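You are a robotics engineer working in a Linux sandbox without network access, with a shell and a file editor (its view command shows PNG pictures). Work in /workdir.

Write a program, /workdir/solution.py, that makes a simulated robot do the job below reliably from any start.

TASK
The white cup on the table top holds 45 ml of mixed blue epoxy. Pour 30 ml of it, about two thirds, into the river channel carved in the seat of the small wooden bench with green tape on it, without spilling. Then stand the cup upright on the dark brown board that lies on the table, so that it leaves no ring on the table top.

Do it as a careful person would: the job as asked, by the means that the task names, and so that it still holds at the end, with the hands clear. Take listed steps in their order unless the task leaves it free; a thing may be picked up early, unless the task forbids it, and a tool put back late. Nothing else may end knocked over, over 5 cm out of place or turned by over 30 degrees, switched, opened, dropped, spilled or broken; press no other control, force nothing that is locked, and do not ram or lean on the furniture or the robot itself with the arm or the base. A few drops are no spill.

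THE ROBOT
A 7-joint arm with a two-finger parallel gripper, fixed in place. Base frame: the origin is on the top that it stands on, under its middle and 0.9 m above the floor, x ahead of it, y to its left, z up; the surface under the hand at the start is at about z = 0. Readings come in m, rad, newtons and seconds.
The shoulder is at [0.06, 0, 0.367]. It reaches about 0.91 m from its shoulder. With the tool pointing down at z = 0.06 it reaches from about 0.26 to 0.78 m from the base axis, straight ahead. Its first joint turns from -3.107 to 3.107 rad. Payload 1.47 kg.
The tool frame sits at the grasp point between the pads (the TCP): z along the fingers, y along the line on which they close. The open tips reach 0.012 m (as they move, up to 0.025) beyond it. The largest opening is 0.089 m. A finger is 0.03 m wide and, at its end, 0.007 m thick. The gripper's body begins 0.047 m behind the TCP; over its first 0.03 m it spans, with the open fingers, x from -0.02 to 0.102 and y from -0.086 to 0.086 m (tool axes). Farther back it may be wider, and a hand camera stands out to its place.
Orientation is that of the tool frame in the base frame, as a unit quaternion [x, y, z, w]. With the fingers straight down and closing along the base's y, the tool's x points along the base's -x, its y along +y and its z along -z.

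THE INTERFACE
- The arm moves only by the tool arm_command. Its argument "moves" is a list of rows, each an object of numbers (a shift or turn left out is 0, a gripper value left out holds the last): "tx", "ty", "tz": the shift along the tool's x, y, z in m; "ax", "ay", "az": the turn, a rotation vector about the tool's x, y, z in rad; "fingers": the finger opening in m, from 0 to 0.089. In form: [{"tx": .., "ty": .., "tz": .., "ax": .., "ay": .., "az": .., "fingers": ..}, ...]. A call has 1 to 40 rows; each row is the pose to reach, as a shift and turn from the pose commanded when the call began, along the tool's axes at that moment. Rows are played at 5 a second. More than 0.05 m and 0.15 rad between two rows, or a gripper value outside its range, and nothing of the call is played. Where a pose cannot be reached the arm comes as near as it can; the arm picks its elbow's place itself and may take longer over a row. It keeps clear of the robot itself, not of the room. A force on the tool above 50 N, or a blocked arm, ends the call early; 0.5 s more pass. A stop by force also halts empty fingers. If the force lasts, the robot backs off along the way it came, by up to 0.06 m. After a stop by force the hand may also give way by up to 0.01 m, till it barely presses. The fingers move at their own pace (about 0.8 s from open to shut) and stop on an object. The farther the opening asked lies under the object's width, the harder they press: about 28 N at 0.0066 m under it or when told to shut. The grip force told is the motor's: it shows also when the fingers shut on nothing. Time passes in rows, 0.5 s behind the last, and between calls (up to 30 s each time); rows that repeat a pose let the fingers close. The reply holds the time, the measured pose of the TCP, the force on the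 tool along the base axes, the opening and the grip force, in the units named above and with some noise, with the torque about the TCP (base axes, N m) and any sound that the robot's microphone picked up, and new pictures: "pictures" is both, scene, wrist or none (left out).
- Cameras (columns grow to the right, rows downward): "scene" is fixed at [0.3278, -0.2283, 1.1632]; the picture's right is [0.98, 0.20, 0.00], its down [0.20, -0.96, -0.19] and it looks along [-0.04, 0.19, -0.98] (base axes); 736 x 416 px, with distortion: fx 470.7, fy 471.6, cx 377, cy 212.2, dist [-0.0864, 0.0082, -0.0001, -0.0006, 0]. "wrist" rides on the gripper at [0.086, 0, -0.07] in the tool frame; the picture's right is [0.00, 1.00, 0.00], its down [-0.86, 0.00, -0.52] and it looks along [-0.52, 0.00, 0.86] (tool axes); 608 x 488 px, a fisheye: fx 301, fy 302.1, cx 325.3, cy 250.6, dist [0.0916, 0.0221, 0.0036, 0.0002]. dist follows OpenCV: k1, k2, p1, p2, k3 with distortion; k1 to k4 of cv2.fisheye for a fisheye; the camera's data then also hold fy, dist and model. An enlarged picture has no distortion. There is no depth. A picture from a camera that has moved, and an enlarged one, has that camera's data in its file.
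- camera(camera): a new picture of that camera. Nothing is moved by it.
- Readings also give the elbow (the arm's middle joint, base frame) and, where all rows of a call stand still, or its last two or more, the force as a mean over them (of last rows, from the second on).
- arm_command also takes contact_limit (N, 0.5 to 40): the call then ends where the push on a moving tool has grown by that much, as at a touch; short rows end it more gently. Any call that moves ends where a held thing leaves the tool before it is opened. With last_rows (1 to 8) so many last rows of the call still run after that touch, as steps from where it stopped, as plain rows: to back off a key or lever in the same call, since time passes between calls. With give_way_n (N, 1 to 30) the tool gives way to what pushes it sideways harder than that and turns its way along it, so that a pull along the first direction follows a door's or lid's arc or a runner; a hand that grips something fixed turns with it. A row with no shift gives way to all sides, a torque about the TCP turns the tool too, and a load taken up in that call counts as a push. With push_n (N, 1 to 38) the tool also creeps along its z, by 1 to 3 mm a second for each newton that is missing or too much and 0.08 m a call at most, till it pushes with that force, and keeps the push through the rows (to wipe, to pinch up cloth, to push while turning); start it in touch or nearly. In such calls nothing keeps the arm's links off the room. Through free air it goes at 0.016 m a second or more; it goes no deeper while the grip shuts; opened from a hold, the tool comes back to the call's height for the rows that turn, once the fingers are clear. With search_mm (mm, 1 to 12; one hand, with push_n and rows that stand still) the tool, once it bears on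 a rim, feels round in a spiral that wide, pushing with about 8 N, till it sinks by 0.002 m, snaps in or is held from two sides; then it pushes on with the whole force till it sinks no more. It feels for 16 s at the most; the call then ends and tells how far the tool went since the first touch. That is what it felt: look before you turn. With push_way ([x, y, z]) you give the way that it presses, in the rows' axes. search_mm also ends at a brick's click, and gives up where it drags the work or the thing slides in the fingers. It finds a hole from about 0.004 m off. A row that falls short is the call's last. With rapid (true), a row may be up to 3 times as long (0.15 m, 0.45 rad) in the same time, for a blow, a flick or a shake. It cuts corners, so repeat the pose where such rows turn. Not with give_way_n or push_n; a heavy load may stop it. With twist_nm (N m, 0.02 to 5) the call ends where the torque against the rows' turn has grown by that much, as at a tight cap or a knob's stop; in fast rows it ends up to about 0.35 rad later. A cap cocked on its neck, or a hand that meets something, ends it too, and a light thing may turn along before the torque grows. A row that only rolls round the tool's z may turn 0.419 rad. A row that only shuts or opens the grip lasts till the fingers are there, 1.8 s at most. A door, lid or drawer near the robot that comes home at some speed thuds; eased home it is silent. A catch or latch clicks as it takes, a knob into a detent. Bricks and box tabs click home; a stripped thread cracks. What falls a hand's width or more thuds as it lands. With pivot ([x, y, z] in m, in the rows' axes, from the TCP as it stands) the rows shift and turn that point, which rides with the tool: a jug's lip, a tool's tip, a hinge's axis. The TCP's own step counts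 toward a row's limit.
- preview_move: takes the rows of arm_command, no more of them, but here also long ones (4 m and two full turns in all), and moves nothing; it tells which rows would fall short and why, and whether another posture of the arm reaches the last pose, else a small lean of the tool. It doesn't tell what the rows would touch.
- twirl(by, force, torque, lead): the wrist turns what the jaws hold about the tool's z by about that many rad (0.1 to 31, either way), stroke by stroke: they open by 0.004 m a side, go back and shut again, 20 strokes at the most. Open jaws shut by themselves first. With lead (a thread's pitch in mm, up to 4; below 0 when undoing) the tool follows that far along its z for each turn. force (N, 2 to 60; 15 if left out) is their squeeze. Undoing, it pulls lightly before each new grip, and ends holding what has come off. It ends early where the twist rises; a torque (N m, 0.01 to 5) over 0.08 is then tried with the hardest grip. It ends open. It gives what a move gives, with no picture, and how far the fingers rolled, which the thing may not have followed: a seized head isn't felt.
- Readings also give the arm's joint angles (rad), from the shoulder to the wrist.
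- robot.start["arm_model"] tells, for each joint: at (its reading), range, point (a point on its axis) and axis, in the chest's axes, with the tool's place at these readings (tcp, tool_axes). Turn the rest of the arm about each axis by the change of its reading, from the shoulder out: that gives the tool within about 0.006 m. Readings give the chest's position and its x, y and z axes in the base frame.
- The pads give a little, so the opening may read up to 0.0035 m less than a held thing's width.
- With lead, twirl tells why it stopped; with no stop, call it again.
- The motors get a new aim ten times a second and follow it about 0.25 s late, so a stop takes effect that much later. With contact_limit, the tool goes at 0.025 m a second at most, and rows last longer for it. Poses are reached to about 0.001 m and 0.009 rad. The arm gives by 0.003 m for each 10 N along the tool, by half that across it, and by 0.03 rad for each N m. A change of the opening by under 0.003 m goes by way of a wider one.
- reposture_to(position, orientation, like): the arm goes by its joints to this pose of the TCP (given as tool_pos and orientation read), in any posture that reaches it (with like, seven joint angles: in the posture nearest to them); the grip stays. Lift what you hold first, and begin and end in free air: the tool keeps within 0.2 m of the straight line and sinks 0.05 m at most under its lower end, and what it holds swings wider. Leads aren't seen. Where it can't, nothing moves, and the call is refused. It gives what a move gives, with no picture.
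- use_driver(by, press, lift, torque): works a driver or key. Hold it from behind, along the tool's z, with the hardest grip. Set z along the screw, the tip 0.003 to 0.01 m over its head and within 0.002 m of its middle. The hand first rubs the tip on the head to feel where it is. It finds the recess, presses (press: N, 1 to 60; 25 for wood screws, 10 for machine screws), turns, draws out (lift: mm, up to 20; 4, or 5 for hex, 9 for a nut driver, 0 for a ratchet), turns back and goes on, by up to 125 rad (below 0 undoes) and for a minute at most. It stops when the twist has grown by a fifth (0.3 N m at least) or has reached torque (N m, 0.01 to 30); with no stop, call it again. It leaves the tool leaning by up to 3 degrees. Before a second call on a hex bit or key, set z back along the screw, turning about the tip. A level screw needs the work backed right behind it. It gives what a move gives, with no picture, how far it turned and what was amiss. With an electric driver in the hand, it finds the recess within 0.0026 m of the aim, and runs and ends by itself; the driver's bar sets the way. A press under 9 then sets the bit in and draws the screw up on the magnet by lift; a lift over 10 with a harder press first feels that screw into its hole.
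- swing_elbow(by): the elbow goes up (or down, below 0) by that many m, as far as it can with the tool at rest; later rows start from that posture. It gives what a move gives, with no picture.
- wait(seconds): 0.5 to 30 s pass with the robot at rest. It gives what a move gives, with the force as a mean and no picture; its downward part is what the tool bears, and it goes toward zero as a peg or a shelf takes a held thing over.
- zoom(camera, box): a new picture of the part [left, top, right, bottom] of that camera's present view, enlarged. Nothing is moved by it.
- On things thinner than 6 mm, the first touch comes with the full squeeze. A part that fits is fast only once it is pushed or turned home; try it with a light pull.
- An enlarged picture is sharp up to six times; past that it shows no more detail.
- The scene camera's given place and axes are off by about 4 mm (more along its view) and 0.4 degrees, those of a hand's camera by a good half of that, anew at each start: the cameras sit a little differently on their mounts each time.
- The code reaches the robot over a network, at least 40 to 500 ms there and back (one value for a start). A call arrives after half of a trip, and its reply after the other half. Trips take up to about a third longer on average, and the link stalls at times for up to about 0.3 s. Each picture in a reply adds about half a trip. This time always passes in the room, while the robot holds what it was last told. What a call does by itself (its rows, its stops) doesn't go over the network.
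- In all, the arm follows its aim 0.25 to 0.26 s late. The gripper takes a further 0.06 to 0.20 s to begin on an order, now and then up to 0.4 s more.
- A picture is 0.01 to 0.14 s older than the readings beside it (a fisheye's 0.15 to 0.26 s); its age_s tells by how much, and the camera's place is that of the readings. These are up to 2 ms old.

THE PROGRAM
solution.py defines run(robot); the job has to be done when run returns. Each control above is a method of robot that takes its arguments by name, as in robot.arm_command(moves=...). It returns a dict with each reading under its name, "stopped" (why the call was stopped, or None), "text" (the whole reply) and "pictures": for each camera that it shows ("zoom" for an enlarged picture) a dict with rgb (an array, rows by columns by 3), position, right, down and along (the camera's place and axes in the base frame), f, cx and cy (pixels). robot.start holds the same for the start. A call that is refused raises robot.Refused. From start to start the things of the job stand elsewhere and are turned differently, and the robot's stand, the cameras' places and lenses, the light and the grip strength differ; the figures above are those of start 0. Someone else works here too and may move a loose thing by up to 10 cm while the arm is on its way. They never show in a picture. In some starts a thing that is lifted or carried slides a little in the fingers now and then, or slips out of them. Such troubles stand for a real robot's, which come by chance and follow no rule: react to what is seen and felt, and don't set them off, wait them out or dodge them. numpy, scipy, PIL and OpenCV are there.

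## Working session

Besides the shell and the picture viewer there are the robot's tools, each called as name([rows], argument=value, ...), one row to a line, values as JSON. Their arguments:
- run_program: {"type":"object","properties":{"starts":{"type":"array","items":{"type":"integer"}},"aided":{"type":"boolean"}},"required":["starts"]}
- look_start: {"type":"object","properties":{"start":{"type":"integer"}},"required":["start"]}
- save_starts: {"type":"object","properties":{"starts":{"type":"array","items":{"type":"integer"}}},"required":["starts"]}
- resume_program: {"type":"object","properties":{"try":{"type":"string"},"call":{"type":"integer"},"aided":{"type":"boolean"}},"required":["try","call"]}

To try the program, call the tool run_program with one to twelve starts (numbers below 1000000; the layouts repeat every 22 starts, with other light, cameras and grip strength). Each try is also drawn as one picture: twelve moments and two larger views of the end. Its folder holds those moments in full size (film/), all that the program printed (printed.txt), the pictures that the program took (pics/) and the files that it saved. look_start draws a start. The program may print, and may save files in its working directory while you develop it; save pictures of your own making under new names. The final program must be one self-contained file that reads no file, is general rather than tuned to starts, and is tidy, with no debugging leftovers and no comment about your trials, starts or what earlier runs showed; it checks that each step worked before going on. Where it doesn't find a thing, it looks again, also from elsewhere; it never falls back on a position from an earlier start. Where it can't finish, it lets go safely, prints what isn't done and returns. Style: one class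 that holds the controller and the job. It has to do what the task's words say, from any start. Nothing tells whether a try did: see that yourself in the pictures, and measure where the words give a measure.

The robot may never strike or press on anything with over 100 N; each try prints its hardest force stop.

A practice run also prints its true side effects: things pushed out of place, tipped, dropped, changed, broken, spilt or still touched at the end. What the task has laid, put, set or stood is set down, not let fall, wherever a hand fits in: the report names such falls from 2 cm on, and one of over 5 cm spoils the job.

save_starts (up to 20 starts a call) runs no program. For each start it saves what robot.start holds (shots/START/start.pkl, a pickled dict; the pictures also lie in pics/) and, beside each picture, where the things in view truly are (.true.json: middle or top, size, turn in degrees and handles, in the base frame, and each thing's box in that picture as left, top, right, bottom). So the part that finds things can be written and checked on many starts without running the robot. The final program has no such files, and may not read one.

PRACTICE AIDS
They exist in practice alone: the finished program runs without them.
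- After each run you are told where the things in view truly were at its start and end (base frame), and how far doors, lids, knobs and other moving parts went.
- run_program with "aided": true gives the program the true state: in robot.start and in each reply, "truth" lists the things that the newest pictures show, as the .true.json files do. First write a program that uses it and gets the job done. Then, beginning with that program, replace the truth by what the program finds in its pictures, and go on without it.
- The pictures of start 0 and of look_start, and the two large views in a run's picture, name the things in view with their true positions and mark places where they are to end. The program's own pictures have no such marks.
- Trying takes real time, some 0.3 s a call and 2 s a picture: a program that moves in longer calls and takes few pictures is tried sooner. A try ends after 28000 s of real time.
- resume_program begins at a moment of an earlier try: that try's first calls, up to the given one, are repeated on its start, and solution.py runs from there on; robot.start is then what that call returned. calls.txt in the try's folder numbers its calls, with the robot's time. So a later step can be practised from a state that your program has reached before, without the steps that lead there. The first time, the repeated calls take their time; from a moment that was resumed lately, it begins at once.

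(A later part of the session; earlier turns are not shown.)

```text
745 f 8.8 | held [ 0.6 -0.2 -3.5] tilt 44.8/45 bench -2.9 -1.0 1.4 board -1.4 1.5 -0.2
[ 32   69.5] tilt 76.0 | gap 0.0745 f 8.9 | held [ 0.4  2.1 -2.8] tilt 75.9/76 bench -2.9 -1.0 1.4 board -1.4 1.5 -0.2
[ 39   90.3] gauge 22.26 bias -1.77 hold [-17.5  -0.2  68.8] up [ 0.705 -0.003 -0.709] | gap 0.0745 f 8.6 | held [ 0.7 -2.8 -2.9] tilt 0.4/0 bench -2.9 -1.0 1.4 board -1.4 1.5 -0.2
[ 41   94.6] aim True | gap 0.0745 f 8.5 | held [ 0.1  0.3 -4.4] tilt 45.0/45 bench -1.9 -1.5 1.0 board -1.4 1.5 -0.2
[ 43  105.1] tilt 78.6 | gap 0.0745 f 8.8 | held [-0.2  2.1 -3.2] tilt 78.2/78 bench -1.9 -1.5 1.0 board -1.4 1.5 -0.2
[ 50  126.1] gauge 14.41 bias -1.77 hold [-17.5  -0.3  68.8] up [ 0.702 -0.004 -0.712] | gap 0.0745 f 9.0 | held [ 0.5 -2.6 -2.4] tilt 0.4/0 bench -1.9 -1.5 1.0 board -1.4 1.5 -0.2
[ 52  130.3] aim True | gap 0.0745 f 8.5 | held [ 0.9  0.5 -3.2] tilt 44.7/45 bench -5.9 -1.6 1.4 board -1.4 1.5 -0.2
[ 54  139.3] tilt 78.5 | gap 0.0745 f 8.6 | held [ 0.7  2.5 -2.5] tilt 78.5/78 bench -5.9 -1.6 1.4 board -1.4 1.5 -0.2
[ 61  160.3] gauge 13.62 bias -1.77 hold [-17.7   0.1  69.2] up [ 0.703 -0.004 -0.711] | gap 0.0745 f 8.6 | held [-0.1 -3.  -2.8] tilt 0.1/0 bench -5.9 -1.6 1.4 board -1.4 1.5 -0.2
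[ 63  160.3] look_round ('board',) lost set() off [-0.4 -0.6 -0.5] | gap 0.0745 f 8.6 | held [-0.1 -3.  -2.8] tilt 0.1/0 bench -5.9 -1.6 1.4 board -1.7 1.5 -0.2
[ 66  167.5] look_round ('board',) lost set() off [-0.4 -0.6 -0.5] | gap 0.0745 f 8.4 | held [ 1.5 -1.  -3.9] tilt 0.1/0 bench -5.9 -1.6 1.4 board -1.3 1.5 -0.2
[ 69  172.0] gauge 14.30 bias -1.77 hold [-18.4   0.5  68.7] up [ 0.706 -0.005 -0.708] | gap 0.0745 f 8.5 | held [ 2.2 -2.7 -3. ] tilt 0.1/0 bench -5.9 -1.6 1.4 board -1.3 1.5 -0.2
[ 72  174.4] gauge 14.04 bias -1.77 hold [-18.2   0.4  68.7] up [ 0.704 -0.002 -0.71 ] | gap 0.0745 f 9.0 | held [ 2.1 -3.  -2.9] tilt 0.1/0 bench -5.9 -1.6 1.4 board -4.8 -1.4 -0.0
[ 72  174.4] set_down [0.5896 0.2024 0.019 ] | gap 0.0745 f 9.0 | held [ 2.1 -3.  -2.9] tilt 0.1/0 bench -5.9 -1.6 1.4 board -4.8 -1.9 -0.0
   !! stopped 74 stopped in row 14: the force on the tool changed by as much 
[ 76  185.7] down | gap 0.0888 f 0.0 | cup [-304.4 -102.4  -19. ] bench -5.9 -1.6 1.4 board -4.8 -1.9 -0.0
[ 78  185.7] centre_cup | gap 0.0888 f 0.0 | cup [ 1. -1. -0.] bench -5.9 -1.6 1.4 board -4.8 -1.9 -0.0
Poured about 30 ml into the channel.
The cup stands on the board.
[ 79  189.3] end | gap 0.0888 f 0.0 | cup [ 1. -1. -0.] bench -5.9 -1.6 1.4 board -4.8 -1.9 -0.0

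start 4: the program ran to its end; ended at 154 s after 68 calls; force stops 0; side effects: none; picture: runs/016_start4/film.png
truly, at the start (base frame, m): mixing cup middle [0.672, 0.007, 0.047], turned 29.0 degrees; model bench middle [0.953, 0.009, 0.1], turned 7.0 degrees; walnut offcut middle [0.916, -0.271, 0.01], turned -93.0 degrees
truly, at the end (base frame, m): mixing cup middle [0.852, -0.269, 0.066], turned 88.0 degrees; model bench middle [0.953, 0.009, 0.1], turned 7.0 degrees; walnut offcut middle [0.916, -0.271, 0.01], turned -93.0 degrees; short tape strip middle [0.849, -0.073, 0.183], turned 7.0 degrees; long tape strip middle [1.021, -0.038, 0.178], turned 7.0 degrees
truly, parts that move: rasp disc turns from 0 (shut) to 360 (open) degrees: 0 at the start, 0 to 0 on the way, 0 at the end; tape tail turns from -8 (shut) to 120 (open) degrees: 0 at the start, 0 to 0 on the way, 0 at the end
.1 -5.0 0.5 board 6.1 -4.3 -0.6
[ 25   46.5] over cost 1.36 share 0.36 side -66 dq [-0.01  0.01  0.01 -0.01 -0.02  0.01  0.  ] | gap 0.0747 f 6.0 | held [ 1.2  0.7 -2.5] tilt 0.3/0 bench 6.1 -5.0 0.5 board 6.1 -4.3 -0.6
[ 27   46.5] gauge 46.42 bias -0.07 hold [-17.7   0.7  67.8] up [ 0.707  0.    -0.707] | gap 0.0747 f 6.0 | held [ 1.8 -0.5 -1.9] tilt 0.2/0 bench 6.1 -5.0 0.5 board 6.1 -4.3 -0.6
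[ 29   53.9] aim True | gap 0.0747 f 5.5 | held [ 1.6 -1.6 -2.3] tilt 45.0/45 bench 0.1 1.4 0.1 board 6.1 -4.3 -0.6
[ 32   68.3] tilt 76.0 | gap 0.0747 f 6.5 | held [ 1.5  0.8 -1.4] tilt 76.2/76 bench 0.1 1.4 0.1 board 6.1 -4.3 -0.6
[ 39   89.3] gauge 22.30 bias -0.07 hold [-17.8   0.8  68.5] up [ 0.704 -0.001 -0.71 ] | gap 0.0747 f 5.7 | held [ 0.9 -1.  -1.9] tilt 0.5/1 bench 0.1 1.4 0.1 board 6.1 -4.3 -0.6
[ 41   93.8] aim True | gap 0.0747 f 6.0 | held [ 0.9  0.5 -2. ] tilt 45.3/45 bench 0.6 0.9 -0.1 board 6.1 -4.3 -0.6
[ 43  104.3] tilt 78.7 | gap 0.0747 f 6.2 | held [ 0.7  1.5 -1.3] tilt 78.2/78 bench 0.6 0.9 -0.1 board 6.1 -4.3 -0.6
[ 50  125.5] gauge 15.55 bias -0.07 hold [-17.9   0.   68.3] up [ 0.704 -0.002 -0.71 ] | gap 0.0747 f 6.1 | held [ 1.3 -0.4 -2.2] tilt 0.2/0 bench 0.6 0.9 -0.1 board 6.1 -4.3 -0.6
[ 52  125.5] look_round ('board',) lost set() off [-2.9 -4.1 -4.6] | gap 0.0747 f 6.1 | held [ 1.3 -0.4 -2.2] tilt 0.2/0 bench 0.6 0.9 -0.1 board 6.1 -4.3 -0.6
[ 55  132.1] look_round ('board',) lost set() off [-2.9 -4.1 -4.6] | gap 0.0747 f 5.9 | held [ 1.8 -0.  -1.8] tilt 0.2/0 bench 0.6 0.9 -0.1 board 6.1 -4.3 -0.4
[ 58  136.6] gauge 15.93 bias -0.07 hold [-17.4   0.2  69. ] up [ 0.704 -0.002 -0.71 ] | gap 0.0747 f 6.3 | held [ 1.3 -0.7 -2. ] tilt 0.2/0 bench 0.6 0.9 -0.1 board 6.1 -4.3 -0.4
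[ 61  139.2] gauge 15.93 bias -0.07 hold [-17.8   0.4  68.6] up [ 0.705 -0.001 -0.709] | gap 0.0747 f 6.2 | held [ 1.8 -0.9 -1.8] tilt 0.2/0 bench 0.6 0.9 -0.1 board -2.4 -2.2 0.4
[ 61  139.2] set_down [ 0.8536 -0.269   0.019 ] | gap 0.0747 f 6.2 | held [ 1.8 -0.9 -1.8] tilt 0.2/0 bench 0.6 0.9 -0.1 board -2.4 -1.2 0.0
   !! stopped 63 stopped in row 13: the force on the tool changed by as much 
[ 65  150.6] down | gap 0.0888 f 0.1 | cup [-179.3  275.9  -19. ] bench 0.6 0.9 -0.1 board -2.4 -1.2 0.0
[ 67  150.6] centre_cup | gap 0.0888 f 0.1 | cup [ 1.2 -0.2  0. ] bench 0.6 0.9 -0.1 board -2.4 -1.2 0.0
Poured about 29 ml into the channel.
The cup stands on the board.
[ 68  154.3] end | gap 0.0888 f 0.1 | cup [ 1.2 -0.2  0. ] bench 0.6 0.9 -0.1 board -2.4 -1.2 0.0

start 6: the program ran to its end; ended at 108 s after 55 calls; force stops 0; side effects: mixing cup tipped; spilled 32 ml or g; something was spilt; picture: runs/016_start6/film.png
truly, at the start (base frame, m): mixing cup middle [0.48, 0.026, 0.047], turned -2.0 degrees; model bench middle [0.55, 0.484, 0.1], turned 51.0 degrees; walnut offcut middle [0.854, 0.259, 0.01], turned 120.0 degrees; short tape strip middle [0.531, 0.353, 0.183], turned 51.0 degrees; long tape strip middle [0.63, 0.497, 0.178], turned 51.0 degrees
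truly, at the end (base frame, m): mixing cup middle [0.526, 0.429, 0.235], turned 25.0 degrees; model bench middle [0.55, 0.484, 0.1], turned 51.0 degrees; walnut offcut middle [0.854, 0.259, 0.01], turned 120.0 degrees
truly, parts that move: rasp disc turns from 0 (shut) to 360 (open) degrees: 0 at the start, 0 to 0 on the way, 0 at the end; cam clamp lever turns from 0 (shut) to 90 (open) degrees: 0 at the start, 0 to 0 on the way, 0 at the end; grinder switch slides from 0 (shut) to 12 (open) mm: 0 at the start, 0 to 0 on the way, 0 at the end
1.0
[ 24   46.1] look_round ('bench',) lost set() off [-0.2 -0.6 -0.6] | gap 0.0733 f 4.0 | held [ 1.9 -1.3 -6.9] tilt 0.2/8 bench -0.9 -1.3 0.3 board -1.0 1.5 1.0
[ 24   46.1] over cost 0.92 share 0.36 side 0 dq [ 0.01 -0.01 -0.01 -0.01  0.01  0.01  0.  ] | gap 0.0733 f 4.0 | held [ 1.9 -1.3 -6.9] tilt 0.2/8 bench -0.9 -1.3 0.3 board -1.0 1.5 1.0
[ 26   46.1] gauge 50.04 bias -0.53 hold [-21.6  -0.3  68.3] up [ 0.847 -0.016 -0.531] | gap 0.0733 f 4.0 | held [-0.6  2.4 -6.6] tilt 6.5/8 bench -0.9 -1.3 0.3 board -1.0 1.5 1.0
[ 28   53.1] aim True | gap 0.0733 f 3.8 | held [ 1.7 -2.5 -6.8] tilt 44.7/46 bench -6.9 -1.4 1.9 board -1.0 1.5 1.0
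   !! slide 29 56.2 0.0733 0.0728 3.2
   !! stopped 30 stopped in row 5: the held thing left the tool; the commande
Trouble: the arm stopped: stopped in row 5: the held thing left the tool; the commanded pose is now the measured one.
   at ['run:1312', 'pour:1214', 'tilt:1413', 'tilt:1179', 'move:789']
[ 34   65.4] recovered | gap 0.0889 f 0.1 | cup [ -47.3 -399.9 -188. ] bench -6.9 -1.4 1.9 board -1.0 1.5 1.0
[ 36   65.4] look_round ('cup', 'bench', 'board') lost {'cup'} off [-0.2 -0.6 -0.6 -0.4] | gap 0.0889 f 0.1 | cup [ -47.3 -399.9 -188. ] bench -0.4 -2.2 0.7 board -1.0 1.5 1.0
[ 39   70.9] look_round ('cup',) lost {'cup'} off [-0.2 -0.6 -0.6 -0.4 -0.9] | gap 0.0889 f 0.1 | cup [ -47.3 -399.9 -188. ] bench -0.4 -2.2 0.7 board -1.0 1.5 1.0
[ 42   76.7] look_round ('cup',) lost {'cup'} off [-0.2 -0.6 -0.6 -0.4 -0.9 -0.9] | gap 0.0889 f 0.0 | cup [ -47.3 -399.9 -188. ] bench -0.4 -2.2 0.7 board -1.0 1.5 1.0
[ 45   82.4] look_round ('cup',) lost {'cup'} off [-0.2 -0.6 -0.6 -0.4 -0.9 -0.9  0.4] | gap 0.0889 f 0.1 | cup [ -47.3 -399.9 -188. ] bench -0.4 -2.2 0.7 board -1.0 1.5 1.0
[ 48   87.7] look_round ('cup',) lost {'cup'} off [-0.2 -0.6 -0.6 -0.4 -0.9 -0.9  0.4  1. ] | gap 0.0889 f 0.1 | cup [ -47.3 -399.9 -188. ] bench -0.4 -2.2 0.7 board -1.0 1.5 1.0
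[ 52  102.4] look_round ('cup',) lost {'cup'} off [-0.2 -0.6 -0.6 -0.4 -0.9 -0.9  0.4  1.  -0.1] | gap 0.0889 f 0.1 | cup [ -47.3 -399.9 -188. ] bench -0.4 -2.2 0.7 board -1.0 1.5 1.0
Trouble: found no cup.
   at ['run:1310', 'take_cup:1115', 'survey:897']
[ 55  108.1] recovered | gap 0.0889 f 0.0 | cup [ -47.3 -399.9 -188. ] bench -0.4 -2.2 0.7 board -1.0 1.5 1.0
Not done: 30 ml were to be poured; about 0 ml were last seen gone.
Not done: the cup is not on the board.
[ 55  108.1] end | gap 0.0889 f 0.0 | cup [ -47.3 -399.9 -188. ] bench -0.4 -2.2 0.7 board -1.0 1.5 1.0

start 7: the program ran to its end; ended at 296 s after 101 calls; force stops 0; side effects: none; picture: runs/016_start7/film.png
truly, at the start (base frame, m): mixing cup middle [0.305, 0.255, 0.047], turned -136.0 degrees; model bench middle [0.456, 0.117, 0.1], turned -149.0 degrees; walnut offcut middle [0.269, 0.591, 0.01], turned -176.0 degrees; long tape strip middle [0.365, 0.145, 0.178], turned -149.0 degrees
truly, at the end (base frame, m): mixing cup middle [0.27, 0.571, 0.066], turned -77.0 degrees; model bench middle [0.456, 0.117, 0.1], turned -149.0 degrees; walnut offcut middle [0.269, 0.591, 0.01], turned -176.0 degrees
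truly, parts that move: cam clamp lever turns from 0 (shut) to 90 (open) degrees: 0 at the start, 0 to 0 on the way, 0 at the end; rasp disc turns from 0 (shut) to 360 (open) degrees: 0 at the start, 0 to 0 on the way, 0 at the end
lt 0.2/1 bench 0.1 0.6 0.6 board 2.0 7.4 -0.0
[ 52  149.8] aim True | gap 0.075 f 6.8 | held [0.9 0.2 0.7] tilt 45.2/45 bench -0.3 0.1 0.6 board 2.0 7.4 -0.0
[ 54  159.3] tilt 78.1 | gap 0.075 f 6.8 | held [1.  0.6 0.7] tilt 78.0/78 bench -0.3 0.1 0.6 board 2.0 7.4 -0.0
[ 61  181.8] gauge 16.50 bias -1.18 hold [-15.9  -0.5  66.3] up [ 0.703 -0.008 -0.711] | gap 0.075 f 6.8 | held [1.  1.3 0.2] tilt 0.5/1 bench -0.3 0.1 0.6 board 2.0 7.4 -0.0
[ 63  187.1] aim True | gap 0.075 f 6.5 | held [0.9 1.1 0.8] tilt 45.0/45 bench -0.9 0.6 0.6 board 2.0 7.4 -0.0
[ 65  197.4] tilt 78.8 | gap 0.075 f 7.2 | held [0.4 0.2 1.7] tilt 78.6/78 bench -0.9 0.6 0.6 board 2.0 7.4 -0.0
[ 72  219.8] gauge 16.01 bias -1.18 hold [-16.6  -0.6  66.5] up [ 0.7   -0.008 -0.714] | gap 0.075 f 6.6 | held [ 0.4  0.8 -0.6] tilt 0.4/0 bench -0.9 0.6 0.6 board 2.0 7.4 -0.0
[ 74  225.3] aim True | gap 0.075 f 7.2 | held [1.1 0.3 0.9] tilt 45.0/45 bench -0.4 0.6 0.6 board 2.0 7.4 -0.0
[ 76  235.8] tilt 79.2 | gap 0.075 f 6.2 | held [0.9 0.5 1.3] tilt 79.5/79 bench -0.4 0.6 0.6 board 2.0 7.4 -0.0
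[ 83  258.1] gauge 12.20 bias -1.18 hold [-16.2  -0.7  66.6] up [ 0.697 -0.009 -0.717] | gap 0.075 f 6.2 | held [ 0.6  0.4 -0. ] tilt 0.3/0 bench -0.4 0.6 0.6 board 2.0 7.4 -0.0
[ 85  258.1] look_round ('board',) lost set() off [0.1 0.1 0.5] | gap 0.075 f 6.2 | held [ 0.6  0.4 -0. ] tilt 0.3/0 bench -0.4 0.6 0.6 board 1.5 7.8 0.3
[ 88  268.6] look_round ('board',) lost set() off [0.1 0.1 0.5] | gap 0.075 f 6.9 | held [-1.3  0.4 -0.4] tilt 0.3/0 bench -0.4 0.6 0.6 board 1.5 7.8 0.3
[ 91  274.9] gauge 12.30 bias -1.18 hold [-17.2   1.5  66.9] up [ 0.702 -0.009 -0.712] | gap 0.075 f 6.3 | held [-0.1 -1.5 -0.7] tilt 0.6/0 bench -0.4 0.6 0.6 board 1.5 7.8 0.3
[ 94  278.6] gauge 12.30 bias -1.18 hold [-16.9   1.7  66.5] up [ 0.699 -0.007 -0.715] | gap 0.075 f 6.6 | held [-0.2 -1.3 -0.1] tilt 0.0/0 bench -0.4 0.6 0.6 board 2.0 -1.2 0.3
[ 94  278.6] set_down [0.2701 0.5685 0.019 ] | gap 0.075 f 6.6 | held [-0.2 -1.3 -0.1] tilt 0.0/0 bench -0.4 0.6 0.6 board 2.5 -0.7 0.7
   !! stopped 96 stopped in row 12: the force on the tool changed by as much 
[ 98  291.3] down | gap 0.0888 f 0.1 | cup [  34.7 -315.9  -19. ] bench -0.4 0.6 0.6 board 2.5 -0.7 0.7
[100  291.3] centre_cup | gap 0.0888 f 0.1 | cup [-1.2 -0.9  0. ] bench -0.4 0.6 0.6 board 2.5 -0.7 0.7
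Poured about 32 ml into the channel.
The cup stands on the board.
[101  296.0] end | gap 0.0888 f 0.0 | cup [-1.2 -0.9  0. ] bench -0.4 0.6 0.6 board 2.5 -0.7 0.7

start 8: the program ran to its end; ended at 190 s after 79 calls; force stops 0; side effects: none; picture: runs/016_start8/film.png
truly, at the start (base frame, m): mixing cup middle [0.625, -0.221, 0.047], turned -14.0 degrees; model bench middle [0.762, -0.046, 0.1], turned 166.0 degrees; walnut offcut middle [0.639, -0.341, 0.01], turned -93.0 degrees
truly, at the end (base frame, m): mixing cup middle [0.64, -0.339, 0.066], turned -44.0 degrees; model bench middle [0.762, -0.046, 0.1], turned 166.0 degrees; walnut offcut middle [0.639, -0.341, 0.01], turned -93.0 degrees
truly, parts that move: cam clamp lever turns from 0 (shut) to 90 (open) degrees: 0 at the start, 0 to 0 on the way, 0 at the end; rasp disc turns from 0 (shut) to 360 (open) degrees: 0 at the start, 0 to 0 on the way, 0 at the end; tape tail turns from -8 (shut) to 120 (open) degrees: 0 at the start, 0 to 0 on the way, 0 at the end
6.2 | held [-0.3 -0.4  3.5] tilt 45.1/45 bench -2.1 0.4 0.1 board -1.8 4.0 0.0
   !! slide 30 56.0 0.0743 0.074 4.9
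[ 32   67.0] tilt 76.0 | gap 0.074 f 4.9 | held [-0.8 -1.5  4.5] tilt 75.7/73 bench -2.1 0.4 0.1 board -1.8 4.0 0.0
[ 39   87.9] gauge 33.29 bias 0.32 hold [-18.9  -0.   61.9] up [ 0.71   0.044 -0.702] | gap 0.074 f 5.2 | held [-0.2 -2.8  1.8] tilt 3.2/4 bench -2.1 0.4 0.1 board -1.8 4.0 0.0
[ 41   92.5] aim True | gap 0.074 f 5.0 | held [-0.1 -0.6  2.7] tilt 45.0/45 bench -0.1 0.4 -0.8 board -1.8 4.0 0.0
[ 43  104.4] tilt 77.9 | gap 0.074 f 5.2 | held [-0.1  1.5  2.4] tilt 77.5/77 bench -0.1 0.4 -0.8 board -1.8 4.0 0.0
[ 50  125.2] gauge 20.96 bias 0.32 hold [-18.9  -0.1  61.5] up [ 0.709  0.046 -0.703] | gap 0.074 f 4.8 | held [-0.8 -2.8  2. ] tilt 0.1/0 bench -0.1 0.4 -0.8 board -1.8 4.0 0.0
[ 52  129.6] aim True | gap 0.074 f 4.9 | held [-0.9 -0.8  2.7] tilt 45.1/45 bench -0.6 0.4 -0.8 board -1.8 4.0 0.0
[ 54  140.5] tilt 79.6 | gap 0.074 f 5.1 | held [-0.5  1.2  2.5] tilt 79.6/79 bench -0.6 0.4 -0.8 board -1.8 4.0 0.0
[ 61  161.6] gauge 15.53 bias 0.32 hold [-18.9  -0.1  61.8] up [ 0.709  0.044 -0.704] | gap 0.074 f 4.8 | held [-0.7 -2.7  2.4] tilt 0.1/0 bench -0.6 0.4 -0.8 board -1.8 4.0 0.0
[ 63  161.6] look_round ('board',) lost set() off [-1.1 -2.5 -2.8] | gap 0.074 f 4.8 | held [-0.7 -2.7  2.4] tilt 0.1/0 bench -0.6 0.4 -0.8 board -1.8 4.0 0.0
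[ 66  168.6] look_round ('board',) lost set() off [-1.1 -2.5 -2.8] | gap 0.074 f 5.2 | held [-1.3 -1.8  1.8] tilt 0.1/1 bench -0.6 0.4 -0.8 board -1.8 4.0 0.0
[ 69  172.9] gauge 15.79 bias 0.32 hold [-18.4   0.   61.7] up [ 0.709  0.046 -0.703] | gap 0.074 f 5.0 | held [-1.3 -2.2  1.8] tilt 0.3/1 bench -0.6 0.4 -0.8 board -1.8 4.0 0.0
[ 72  175.5] gauge 16.08 bias 0.32 hold [-18.7   0.   61.2] up [ 0.71   0.044 -0.703] | gap 0.074 f 4.8 | held [-1.6 -1.8  1.8] tilt 0.4/0 bench -0.6 0.4 -0.8 board -1.3 -0.5 -1.0
[ 72  175.5] set_down [ 0.6388 -0.3405  0.019 ] | gap 0.074 f 4.8 | held [-1.6 -1.8  1.8] tilt 0.4/0 bench -0.6 0.4 -0.8 board -0.3 0.5 -0.8
   !! stopped 74 stopped in row 11: the force on the tool changed by as much 
[ 76  186.1] down | gap 0.0889 f 0.0 | cup [-15.  116.4 -19. ] bench -0.6 0.4 -0.8 board -0.3 0.5 -0.8
[ 78  186.1] centre_cup | gap 0.0889 f 0.0 | cup [-1.4 -2.1 -0. ] bench -0.6 0.4 -0.8 board -0.3 0.5 -0.8
Poured about 30 ml into the channel.
The cup stands on the board.
[ 79  189.8] end | gap 0.0889 f 0.1 | cup [-1.4 -2.1 -0. ] bench -0.6 0.4 -0.8 board -0.3 0.5 -0.8

start 9: the program ran to its end; ended at 143 s after 68 calls; force stops 0; side effects: none; picture: runs/016_start9/film.png
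truly, at the start (base frame, m): mixing cup middle [0.569, -0.169, 0.047], turned 108.0 degrees; model bench middle [0.764, -0.056, 0.1], turned -70.0 degrees; walnut offcut middle [0.622, -0.474, 0.01], turned 142.0 degrees
truly, at the end (base frame, m): mixing cup middle [0.622, -0.474, 0.066], turned 99.0 degrees; model bench middle [0.764, -0.056, 0.1], turned -70.0 degrees; walnut offcut middle [0.622, -0.474, 0.01], turned 142.0 degrees; long tape strip middle [0.733, -0.136, 0.178], turned -70.0 degrees
truly, parts that move: rasp disc turns from 0 (shut) to 360 (open) degrees: 0 at the start, 0 to 0 on the way, 0 at the end; cam clamp lever turns from 0 (shut) to 90 (open) degrees: 0 at the start, 0 to 0 on the way, 0 at the end; tape tail turns from -8 (shut) to 120 (open) degrees: 0 at the start, 0 to 0 on the way, 0 at the end
  0.3] tilt 0.1/0 bench 10.3 -3.4 0.0 board 11.5 7.5 -0.0
[ 25   43.3] over cost 0.82 share 0.44 side -22 dq [-0.   -0.   -0.    0.    0.   -0.01 -0.  ] | gap 0.074 f 6.1 | held [-0.2 -0.   0.3] tilt 0.1/0 bench 10.3 -3.4 0.0 board 11.5 7.5 -0.0
[ 27   43.3] gauge 46.48 bias 0.70 hold [-17.3   0.2  66.3] up [ 0.711  0.005 -0.703] | gap 0.074 f 6.1 | held [-0.6  0.5 -0.1] tilt 0.1/0 bench 10.3 -3.4 0.0 board 11.5 7.5 -0.0
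[ 29   49.5] aim True | gap 0.074 f 5.8 | held [-0.4  0.6  1. ] tilt 45.0/45 bench -0.2 0.6 0.0 board 11.5 7.5 -0.0
[ 32   63.2] tilt 76.0 | gap 0.074 f 5.6 | held [-0.6  0.1  0.7] tilt 75.9/76 bench -0.2 0.6 0.0 board 11.5 7.5 -0.0
[ 39   83.5] gauge 22.84 bias 0.70 hold [-17.9   0.7  66.4] up [ 0.709  0.005 -0.705] | gap 0.074 f 5.4 | held [-0.8 -0.1 -0.1] tilt 0.1/0 bench -0.2 0.6 0.0 board 11.5 7.5 -0.0
[ 41   87.2] aim True | gap 0.074 f 5.8 | held [-0.4  0.7 -0.1] tilt 45.1/45 bench 0.8 0.1 0.6 board 11.5 7.5 -0.0
[ 43   97.1] tilt 78.3 | gap 0.074 f 6.1 | held [-0.6  0.1  0.6] tilt 78.1/78 bench 0.8 0.1 0.6 board 11.5 7.5 -0.0
[ 50  117.5] gauge 15.92 bias 0.70 hold [-18.    0.5  66.6] up [ 0.706  0.006 -0.708] | gap 0.074 f 5.5 | held [-0.5  0.7 -0.2] tilt 0.1/0 bench 0.8 0.1 0.6 board 11.5 7.5 -0.0
[ 52  117.5] look_round ('board',) lost set() off [-0.2  1.1  1.5] | gap 0.074 f 5.5 | held [-0.5  0.7 -0.2] tilt 0.1/0 bench 0.8 0.1 0.6 board 11.5 7.5 -0.0
[ 55  124.4] look_round ('board',) lost set() off [-0.2  1.1  1.5] | gap 0.074 f 5.3 | held [-0.1  0.1 -0.1] tilt 0.1/0 bench 0.8 0.1 0.6 board 10.5 7.6 -0.2
[ 58  128.1] gauge 16.28 bias 0.70 hold [-17.9   0.7  66.4] up [ 0.709  0.005 -0.706] | gap 0.074 f 5.7 | held [-0.6  0.5  0.1] tilt 0.2/0 bench 0.8 0.1 0.6 board 10.5 7.6 -0.2
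[ 61  130.1] gauge 16.45 bias 0.70 hold [-18.2   0.7  66.2] up [ 0.708  0.005 -0.706] | gap 0.074 f 5.4 | held [-0.2  0.8 -0.7] tilt 0.3/0 bench 0.8 0.1 0.6 board -0.1 -0.9 -0.0
[ 61  130.1] set_down [ 0.6217 -0.4737  0.019 ] | gap 0.074 f 5.4 | held [-0.2  0.8 -0.7] tilt 0.3/0 bench 0.8 0.1 0.6 board -0.1 -0.4 0.1
   !! stopped 63 stopped in row 13: the force on the tool changed by as much 
[ 65  140.2] down | gap 0.0884 f 0.1 | cup [-53.7 306.4 -19. ] bench 0.8 0.1 0.6 board -0.1 -0.4 0.1
[ 67  140.2] centre_cup | gap 0.0884 f 0.1 | cup [-0.7  0.5  0. ] bench 0.8 0.1 0.6 board -0.1 -0.4 0.1
Poured about 30 ml into the channel.
The cup stands on the board.
[ 68  143.3] end | gap 0.0884 f 0.0 | cup [-0.7  0.5  0. ] bench 0.8 0.1 0.6 board -0.1 -0.4 0.1

start 10: the program ran to its end; ended at 273 s after 147 calls; force stops 0; side effects: mixing cup is still touched; picture: runs/016_start10/film.png
truly, at the start (base frame, m): mixing cup middle [0.586, 0.027, 0.047], turned -91.0 degrees; model bench middle [0.251, -0.23, 0.1], turned 9.0 degrees; walnut offcut middle [0.371, 0.096, 0.01], turned 169.0 degrees
truly, at the end (base frame, m): mixing cup middle [0.482, 0.059, 0.302], turned -168.0 degrees; model bench middle [0.251, -0.23, 0.1], turned 9.0 degrees; walnut offcut middle [0.371, 0.096, 0.01], turned 169.0 degrees; rasp disc middle [0.767, -0.143, 0.101], turned to 0.0 degrees (shut 0.0, open 360.0); long tape strip middle [0.32, -0.275, 0.178], turned 9.0 degrees; cam clamp lever middle [0.778, 0.026, 0.016], turned to 0.0 degrees (shut 0.0, open 90.0)
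truly, parts that move: cam clamp lever turns from 0 (shut) to 90 (open) degrees: 0 at the start, 0 to 0 on the way, 0 at the end; rasp disc turns from 0 (shut) to 360 (open) degrees: 0 at the start, 0 to 0 on the way, 0 at the end; tape tail turns from -8 (shut) to 120 (open) degrees: 0 at the start, 0 to 0 on the way, 0 at the end
d [ 1.4  1.  -0.1] tilt 0.2/2 bench 0.4 -1.0 -0.3 board -0.1 1.5 -0.4
[116  221.9] look_round ('board',) lost set() off [ 0.8 -1.1 -0.9] | gap 0.0729 f 2.9 | held [ 0.4  1.  -0.1] tilt 0.2/2 bench 0.4 -1.0 -0.3 board -0.1 1.5 -0.4
[119  226.7] look_round ('board',) lost set() off [ 0.8 -1.1 -0.9] | gap 0.0729 f 2.7 | held [ 0.5  1.1 -0.1] tilt 0.1/2 bench 0.4 -1.0 -0.3 board -0.1 1.5 -0.4
[122  231.4] gauge 15.11 bias 0.16 hold [-13.9   0.7  53.2] up [ 0.924  0.018 -0.382] | gap 0.0729 f 2.9 | held [ 0.8  0.8 -0.1] tilt 0.1/2 bench 0.4 -1.0 -0.3 board -0.1 1.5 -0.4
Trouble: the board does not show under the cup.
   at ['run:1313', 'stand_cup:1247']
[124  237.5] recovered | gap 0.0729 f 2.6 | held [ 0.9  1.2 -0.3] tilt 0.1/2 bench 0.4 -1.0 -0.3 board -0.1 1.5 -0.4
[126  237.5] look_round ('board',) lost set() off [ 0.8 -1.1 -0.9] | gap 0.0729 f 2.6 | held [ 0.9  1.2 -0.3] tilt 0.1/2 bench 0.4 -1.0 -0.3 board -0.1 1.5 -0.4
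[129  241.5] look_round ('board',) lost set() off [ 0.8 -1.1 -0.9] | gap 0.0729 f 2.7 | held [ 1.   1.2 -0.4] tilt 0.2/2 bench 0.4 -1.0 -0.3 board -0.1 1.5 -0.4
[132  246.3] gauge 15.06 bias 0.16 hold [-13.8   0.7  52.8] up [ 0.925  0.015 -0.378] | gap 0.0729 f 2.7 | held [ 1.3  0.9 -0.6] tilt 0.4/2 bench 0.4 -1.0 -0.3 board -0.1 1.5 -0.4
Trouble: the board does not show under the cup.
   at ['run:1313', 'stand_cup:1247']
[134  252.5] recovered | gap 0.0729 f 1.9 | held [1.4 1.  0.1] tilt 0.1/2 bench 0.4 -1.0 -0.3 board -0.1 1.5 -0.4
[136  252.5] look_round ('board',) lost set() off [ 0.8 -1.1 -0.9] | gap 0.0729 f 1.9 | held [1.4 1.  0.1] tilt 0.1/2 bench 0.4 -1.0 -0.3 board -0.1 1.5 -0.4
[139  256.6] look_round ('board',) lost set() off [ 0.8 -1.1 -0.9] | gap 0.0729 f 2.4 | held [ 1.3  1.5 -0.3] tilt 0.1/2 bench 0.4 -1.0 -0.3 board -0.1 1.5 -0.4
[142  261.4] gauge 15.21 bias 0.16 hold [-13.8   0.9  52.8] up [ 0.925  0.018 -0.379] | gap 0.0729 f 2.6 | held [ 0.9  1.2 -0.3] tilt 0.5/2 bench 0.4 -1.0 -0.3 board -0.1 1.5 -0.4
   at ['let_go:1302', 'stand_cup:1247']
[144  267.6] recovered | gap 0.0729 f 3.4 | held [ 0.8  1.4 -0.7] tilt 0.1/2 bench 0.4 -1.0 -0.3 board -0.1 1.5 -0.4
   at ['let_go:1302', 'put_back:1295', 'carry:1157', 'move:789']
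[147  272.9] recovered | gap 0.0734 f 2.6 | held [ 1.2  0.6 -0.2] tilt 0.1/2 bench 0.4 -1.0 -0.3 board -0.1 1.5 -0.4
Poured about 30 ml into the channel.
Not done: the cup is not on the board.
[147  272.9] end | gap 0.0734 f 2.6 | held [ 1.2  0.6 -0.2] tilt 0.1/2 bench 0.4 -1.0 -0.3 board -0.1 1.5 -0.4

start 11: the program ran to its end; ended at 144 s after 68 calls; force stops 0; side effects: none; picture: runs/016_start11/film.png
truly, at the start (base frame, m): mixing cup middle [0.735, -0.355, 0.047], turned -3.0 degrees; model bench middle [0.567, -0.076, 0.1], turned -153.0 degrees; walnut offcut middle [0.543, -0.502, 0.01], turned 98.0 degrees; long tape strip middle [0.481, -0.055, 0.178], turned -153.0 degrees
truly, at the end (base frame, m): mixing cup middle [0.543, -0.505, 0.066], turned -34.0 degrees; model bench middle [0.567, -0.076, 0.1], turned -153.0 degrees; walnut offcut middle [0.543, -0.502, 0.01], turned 97.0 degrees
truly, parts that move: rasp disc turns from 0 (shut) to 360 (open) degrees: 0 at the start, 0 to 0 on the way, 0 at the end; grinder switch slides from 0 (shut) to 12 (open) mm: 0 at the start, 0 to 0 on the way, 0 at the end; cam clamp lever turns from 0 (shut) to 90 (open) degrees: 0 at the start, 0 to 0 on the way, 0 at the end
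 bench 0.7 4.0 -0.3 board -0.3 7.8 -0.5
[ 25   46.9] over cost 0.78 share 0.44 side 0 dq [-0.    0.01  0.01 -0.   -0.    0.01  0.01] | gap 0.0745 f 6.1 | held [ 0.1 -0.3  0.4] tilt 0.2/0 bench 0.7 4.0 -0.3 board -0.3 7.8 -0.5
[ 27   46.9] gauge 46.98 bias 0.95 hold [-17.    0.1  64.5] up [ 0.708  0.002 -0.707] | gap 0.0745 f 6.1 | held [-0.2 -0.6  0.4] tilt 0.1/0 bench 0.7 4.0 -0.3 board -0.3 7.8 -0.5
[ 29   53.3] aim True | gap 0.0745 f 6.2 | held [ 0.5 -0.6  0.8] tilt 45.3/45 bench -0.8 -2.0 -0.1 board -0.3 7.8 -0.5
[ 32   67.3] tilt 76.0 | gap 0.0745 f 6.5 | held [0.1 0.1 0.9] tilt 76.5/76 bench -0.8 -2.0 -0.1 board -0.3 7.8 -0.5
[ 39   87.3] gauge 18.93 bias 0.95 hold [-17.5  -0.3  64.5] up [ 0.704  0.001 -0.71 ] | gap 0.0745 f 6.0 | held [-0.7 -0.1  0.4] tilt 0.2/0 bench -0.8 -2.0 -0.1 board -0.3 7.8 -0.5
[ 41   91.0] aim True | gap 0.0745 f 6.4 | held [ 0.2 -0.3  0.7] tilt 44.9/45 bench 0.7 -1.5 -0.3 board -0.3 7.8 -0.5
[ 43   98.9] tilt 77.3 | gap 0.0745 f 5.8 | held [ 0.1 -0.5  0.3] tilt 77.6/78 bench 0.7 -1.5 -0.3 board -0.3 7.8 -0.5
[ 50  119.1] gauge 16.08 bias 0.95 hold [-17.6  -0.3  64.4] up [ 0.7    0.002 -0.714] | gap 0.0745 f 6.5 | held [-0.6 -0.2  0.8] tilt 0.4/0 bench 0.7 -1.5 -0.3 board -0.3 7.8 -0.5
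[ 52  119.1] look_round ('board',) lost set() off [2.8 2.5 2.5] | gap 0.0745 f 6.5 | held [-0.6 -0.2  0.8] tilt 0.4/0 bench 0.7 -1.5 -0.3 board -0.3 7.8 -0.5
[ 55  125.4] look_round ('board',) lost set() off [2.8 2.5 2.5] | gap 0.0745 f 5.6 | held [-1.  -0.5  0.9] tilt 0.0/0 bench 0.7 -1.5 -0.3 board -0.5 7.9 -0.3
[ 58  129.1] gauge 16.37 bias 0.95 hold [-17.3   0.1  64.4] up [ 0.704  0.004 -0.71 ] | gap 0.0745 f 5.8 | held [-1.1 -1.5  0.7] tilt 0.3/0 bench 0.7 -1.5 -0.3 board -0.5 7.9 -0.3
[ 61  131.0] gauge 16.47 bias 0.95 hold [-17.6   0.3  64.2] up [ 0.704  0.001 -0.71 ] | gap 0.0745 f 6.6 | held [-1.1 -0.2  0.1] tilt 0.2/0 bench 0.7 -1.5 -0.3 board -0.0 5.9 1.4
[ 61  131.0] set_down [ 0.5425 -0.506   0.019 ] | gap 0.0745 f 6.6 | held [-1.1 -0.2  0.1] tilt 0.2/0 bench 0.7 -1.5 -0.3 board 1.0 3.9 1.4
   !! stopped 63 stopped in row 12: the force on the tool changed by as much 
[ 65  140.8] down | gap 0.0889 f 0.1 | cup [191.9 149.  -19. ] bench 0.7 -1.5 -0.3 board 1.0 4.0 2.4
[ 67  140.8] centre_cup | gap 0.0889 f 0.1 | cup [-0.5 -0.7 -0. ] bench 0.7 -1.5 -0.3 board 1.0 4.0 2.4
Poured about 30 ml into the channel.
The cup stands on the board.
[ 68  143.8] end | gap 0.0889 f 0.0 | cup [-0.5 -0.7 -0. ] bench 0.7 -1.5 -0.3 board 1.0 4.0 2.4

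start 12: the program ran to its end; ended at 273 s after 115 calls; force stops 0; side effects: mixing cup tipped; picture: runs/016_start12/film.png
truly, at the start (base frame, m): mixing cup middle [0.3, -0.468, 0.047], turned -172.0 degrees; model bench middle [0.55, -0.642, 0.1], turned -136.0 degrees; walnut offcut middle [0.19, -0.624, 0.01], turned 23.0 degrees; rasp disc middle [0.124, -0.205, 0.101], turned to 0.0 degrees (shut 0.0, open 360.0)
truly, at the end (base frame, m): mixing cup middle [0.591, -0.584, 0.233], turned -27.0 degrees; model bench middle [0.55, -0.642, 0.1], turned -136.0 degrees; walnut offcut middle [0.19, -0.624, 0.01], turned 23.0 degrees; short tape strip middle [0.587, -0.517, 0.183], turned -136.0 degrees; long tape strip middle [0.469, -0.643, 0.178], turned -136.0 degrees
truly, parts that move: rasp disc turns from 0 (shut) to 360 (open) degrees: 0 at the start, 0 to 0 on the way, 0 at the end; cam clamp lever turns from 0 (shut) to 90 (open) degrees: 0 at the start, 0 to 0 on the way, 0 at the end
d | gap 0.089 f 0.1 | cup [  49.3  -13.6 -186. ] bench -1.2 -0.4 1.3 board -1.3 0.3 -0.5
[ 92  222.0] look_round ('cup', 'bench', 'board') lost set() off [-0.5 -0.1 -0.5 -0.9 -3.  -1.8 -1.4 -1.  -1.1 -1.1 -1.1] | gap 0.089 f 0.1 | cup [  49.2  -13.5 -186. ] bench -1.2 -0.4 1.3 board -1.3 0.3 -0.5
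Trouble: found no way to take the cup.
   at ['run:1310', 'take_cup:1116', 'go_above_cup:1395', 'go_above_cup:1111']
[ 95  232.4] recovered | gap 0.089 f 0.0 | cup [  49.2  -13.5 -186. ] bench -1.2 -0.4 1.3 board -1.3 0.3 -0.5
[ 97  232.4] look_round ('cup', 'bench', 'board') lost set() off [-0.5 -0.1 -0.5 -0.9 -3.  -1.8 -1.4 -1.  -1.1 -1.1 -1.1 -1.2] | gap 0.089 f 0.0 | cup [  49.3  -13.5 -186. ] bench -1.2 -0.4 1.3 board -1.3 0.3 -0.5
Trouble: found no way to take the cup.
   at ['run:1310', 'take_cup:1116', 'go_above_cup:1395', 'go_above_cup:1111']
[100  242.0] recovered | gap 0.089 f 0.1 | cup [  49.3  -13.5 -186. ] bench -1.2 -0.4 1.3 board -1.3 0.3 -0.5
[102  242.0] look_round ('cup', 'bench', 'board') lost set() off [-0.5 -0.1 -0.5 -0.9 -3.  -1.8 -1.4 -1.  -1.1 -1.1 -1.1 -1.2 -1.1] | gap 0.089 f 0.1 | cup [  49.2  -13.5 -186. ] bench -1.2 -0.4 1.3 board -1.3 0.3 -0.5
Trouble: found no way to take the cup.
   at ['run:1310', 'take_cup:1116', 'go_above_cup:1395', 'go_above_cup:1111']
[105  251.8] recovered | gap 0.089 f 0.1 | cup [  49.2  -13.5 -186. ] bench -1.2 -0.4 1.3 board -1.3 0.3 -0.5
[107  251.8] look_round ('cup', 'bench', 'board') lost set() off [-0.5 -0.1 -0.5 -0.9 -3.  -1.8 -1.4 -1.  -1.1 -1.1 -1.1 -1.2 -1.1 -1.1] | gap 0.089 f 0.1 | cup [  49.2  -13.5 -186. ] bench -1.2 -0.4 1.3 board -1.3 0.3 -0.5
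Trouble: found no way to take the cup.
   at ['run:1310', 'take_cup:1116', 'go_above_cup:1395', 'go_above_cup:1111']
[110  261.5] recovered | gap 0.089 f 0.0 | cup [  49.2  -13.5 -186. ] bench -1.2 -0.4 1.3 board -1.3 0.3 -0.5
[112  261.5] look_round ('cup', 'bench', 'board') lost set() off [-0.5 -0.1 -0.5 -0.9 -3.  -1.8 -1.4 -1.  -1.1 -1.1 -1.1 -1.2 -1.1 -1.1
 -1.1] | gap 0.089 f 0.0 | cup [  49.2  -13.7 -186. ] bench -1.2 -0.4 1.3 board -1.3 0.3 -0.5
Trouble: found no way to take the cup.
   at ['run:1310', 'take_cup:1116', 'go_above_cup:1395', 'go_above_cup:1111']
[115  272.8] recovered | gap 0.089 f 0.0 | cup [  49.2  -13.7 -186. ] bench -1.2 -0.4 1.3 board -1.3 0.3 -0.5
Poured about 28 ml into the channel.
Not done: the cup is not on the board.
[115  272.8] end | gap 0.089 f 0.0 | cup [  49.2  -13.7 -186. ] bench -1.2 -0.4 1.3 board -1.3 0.3 -0.5
```

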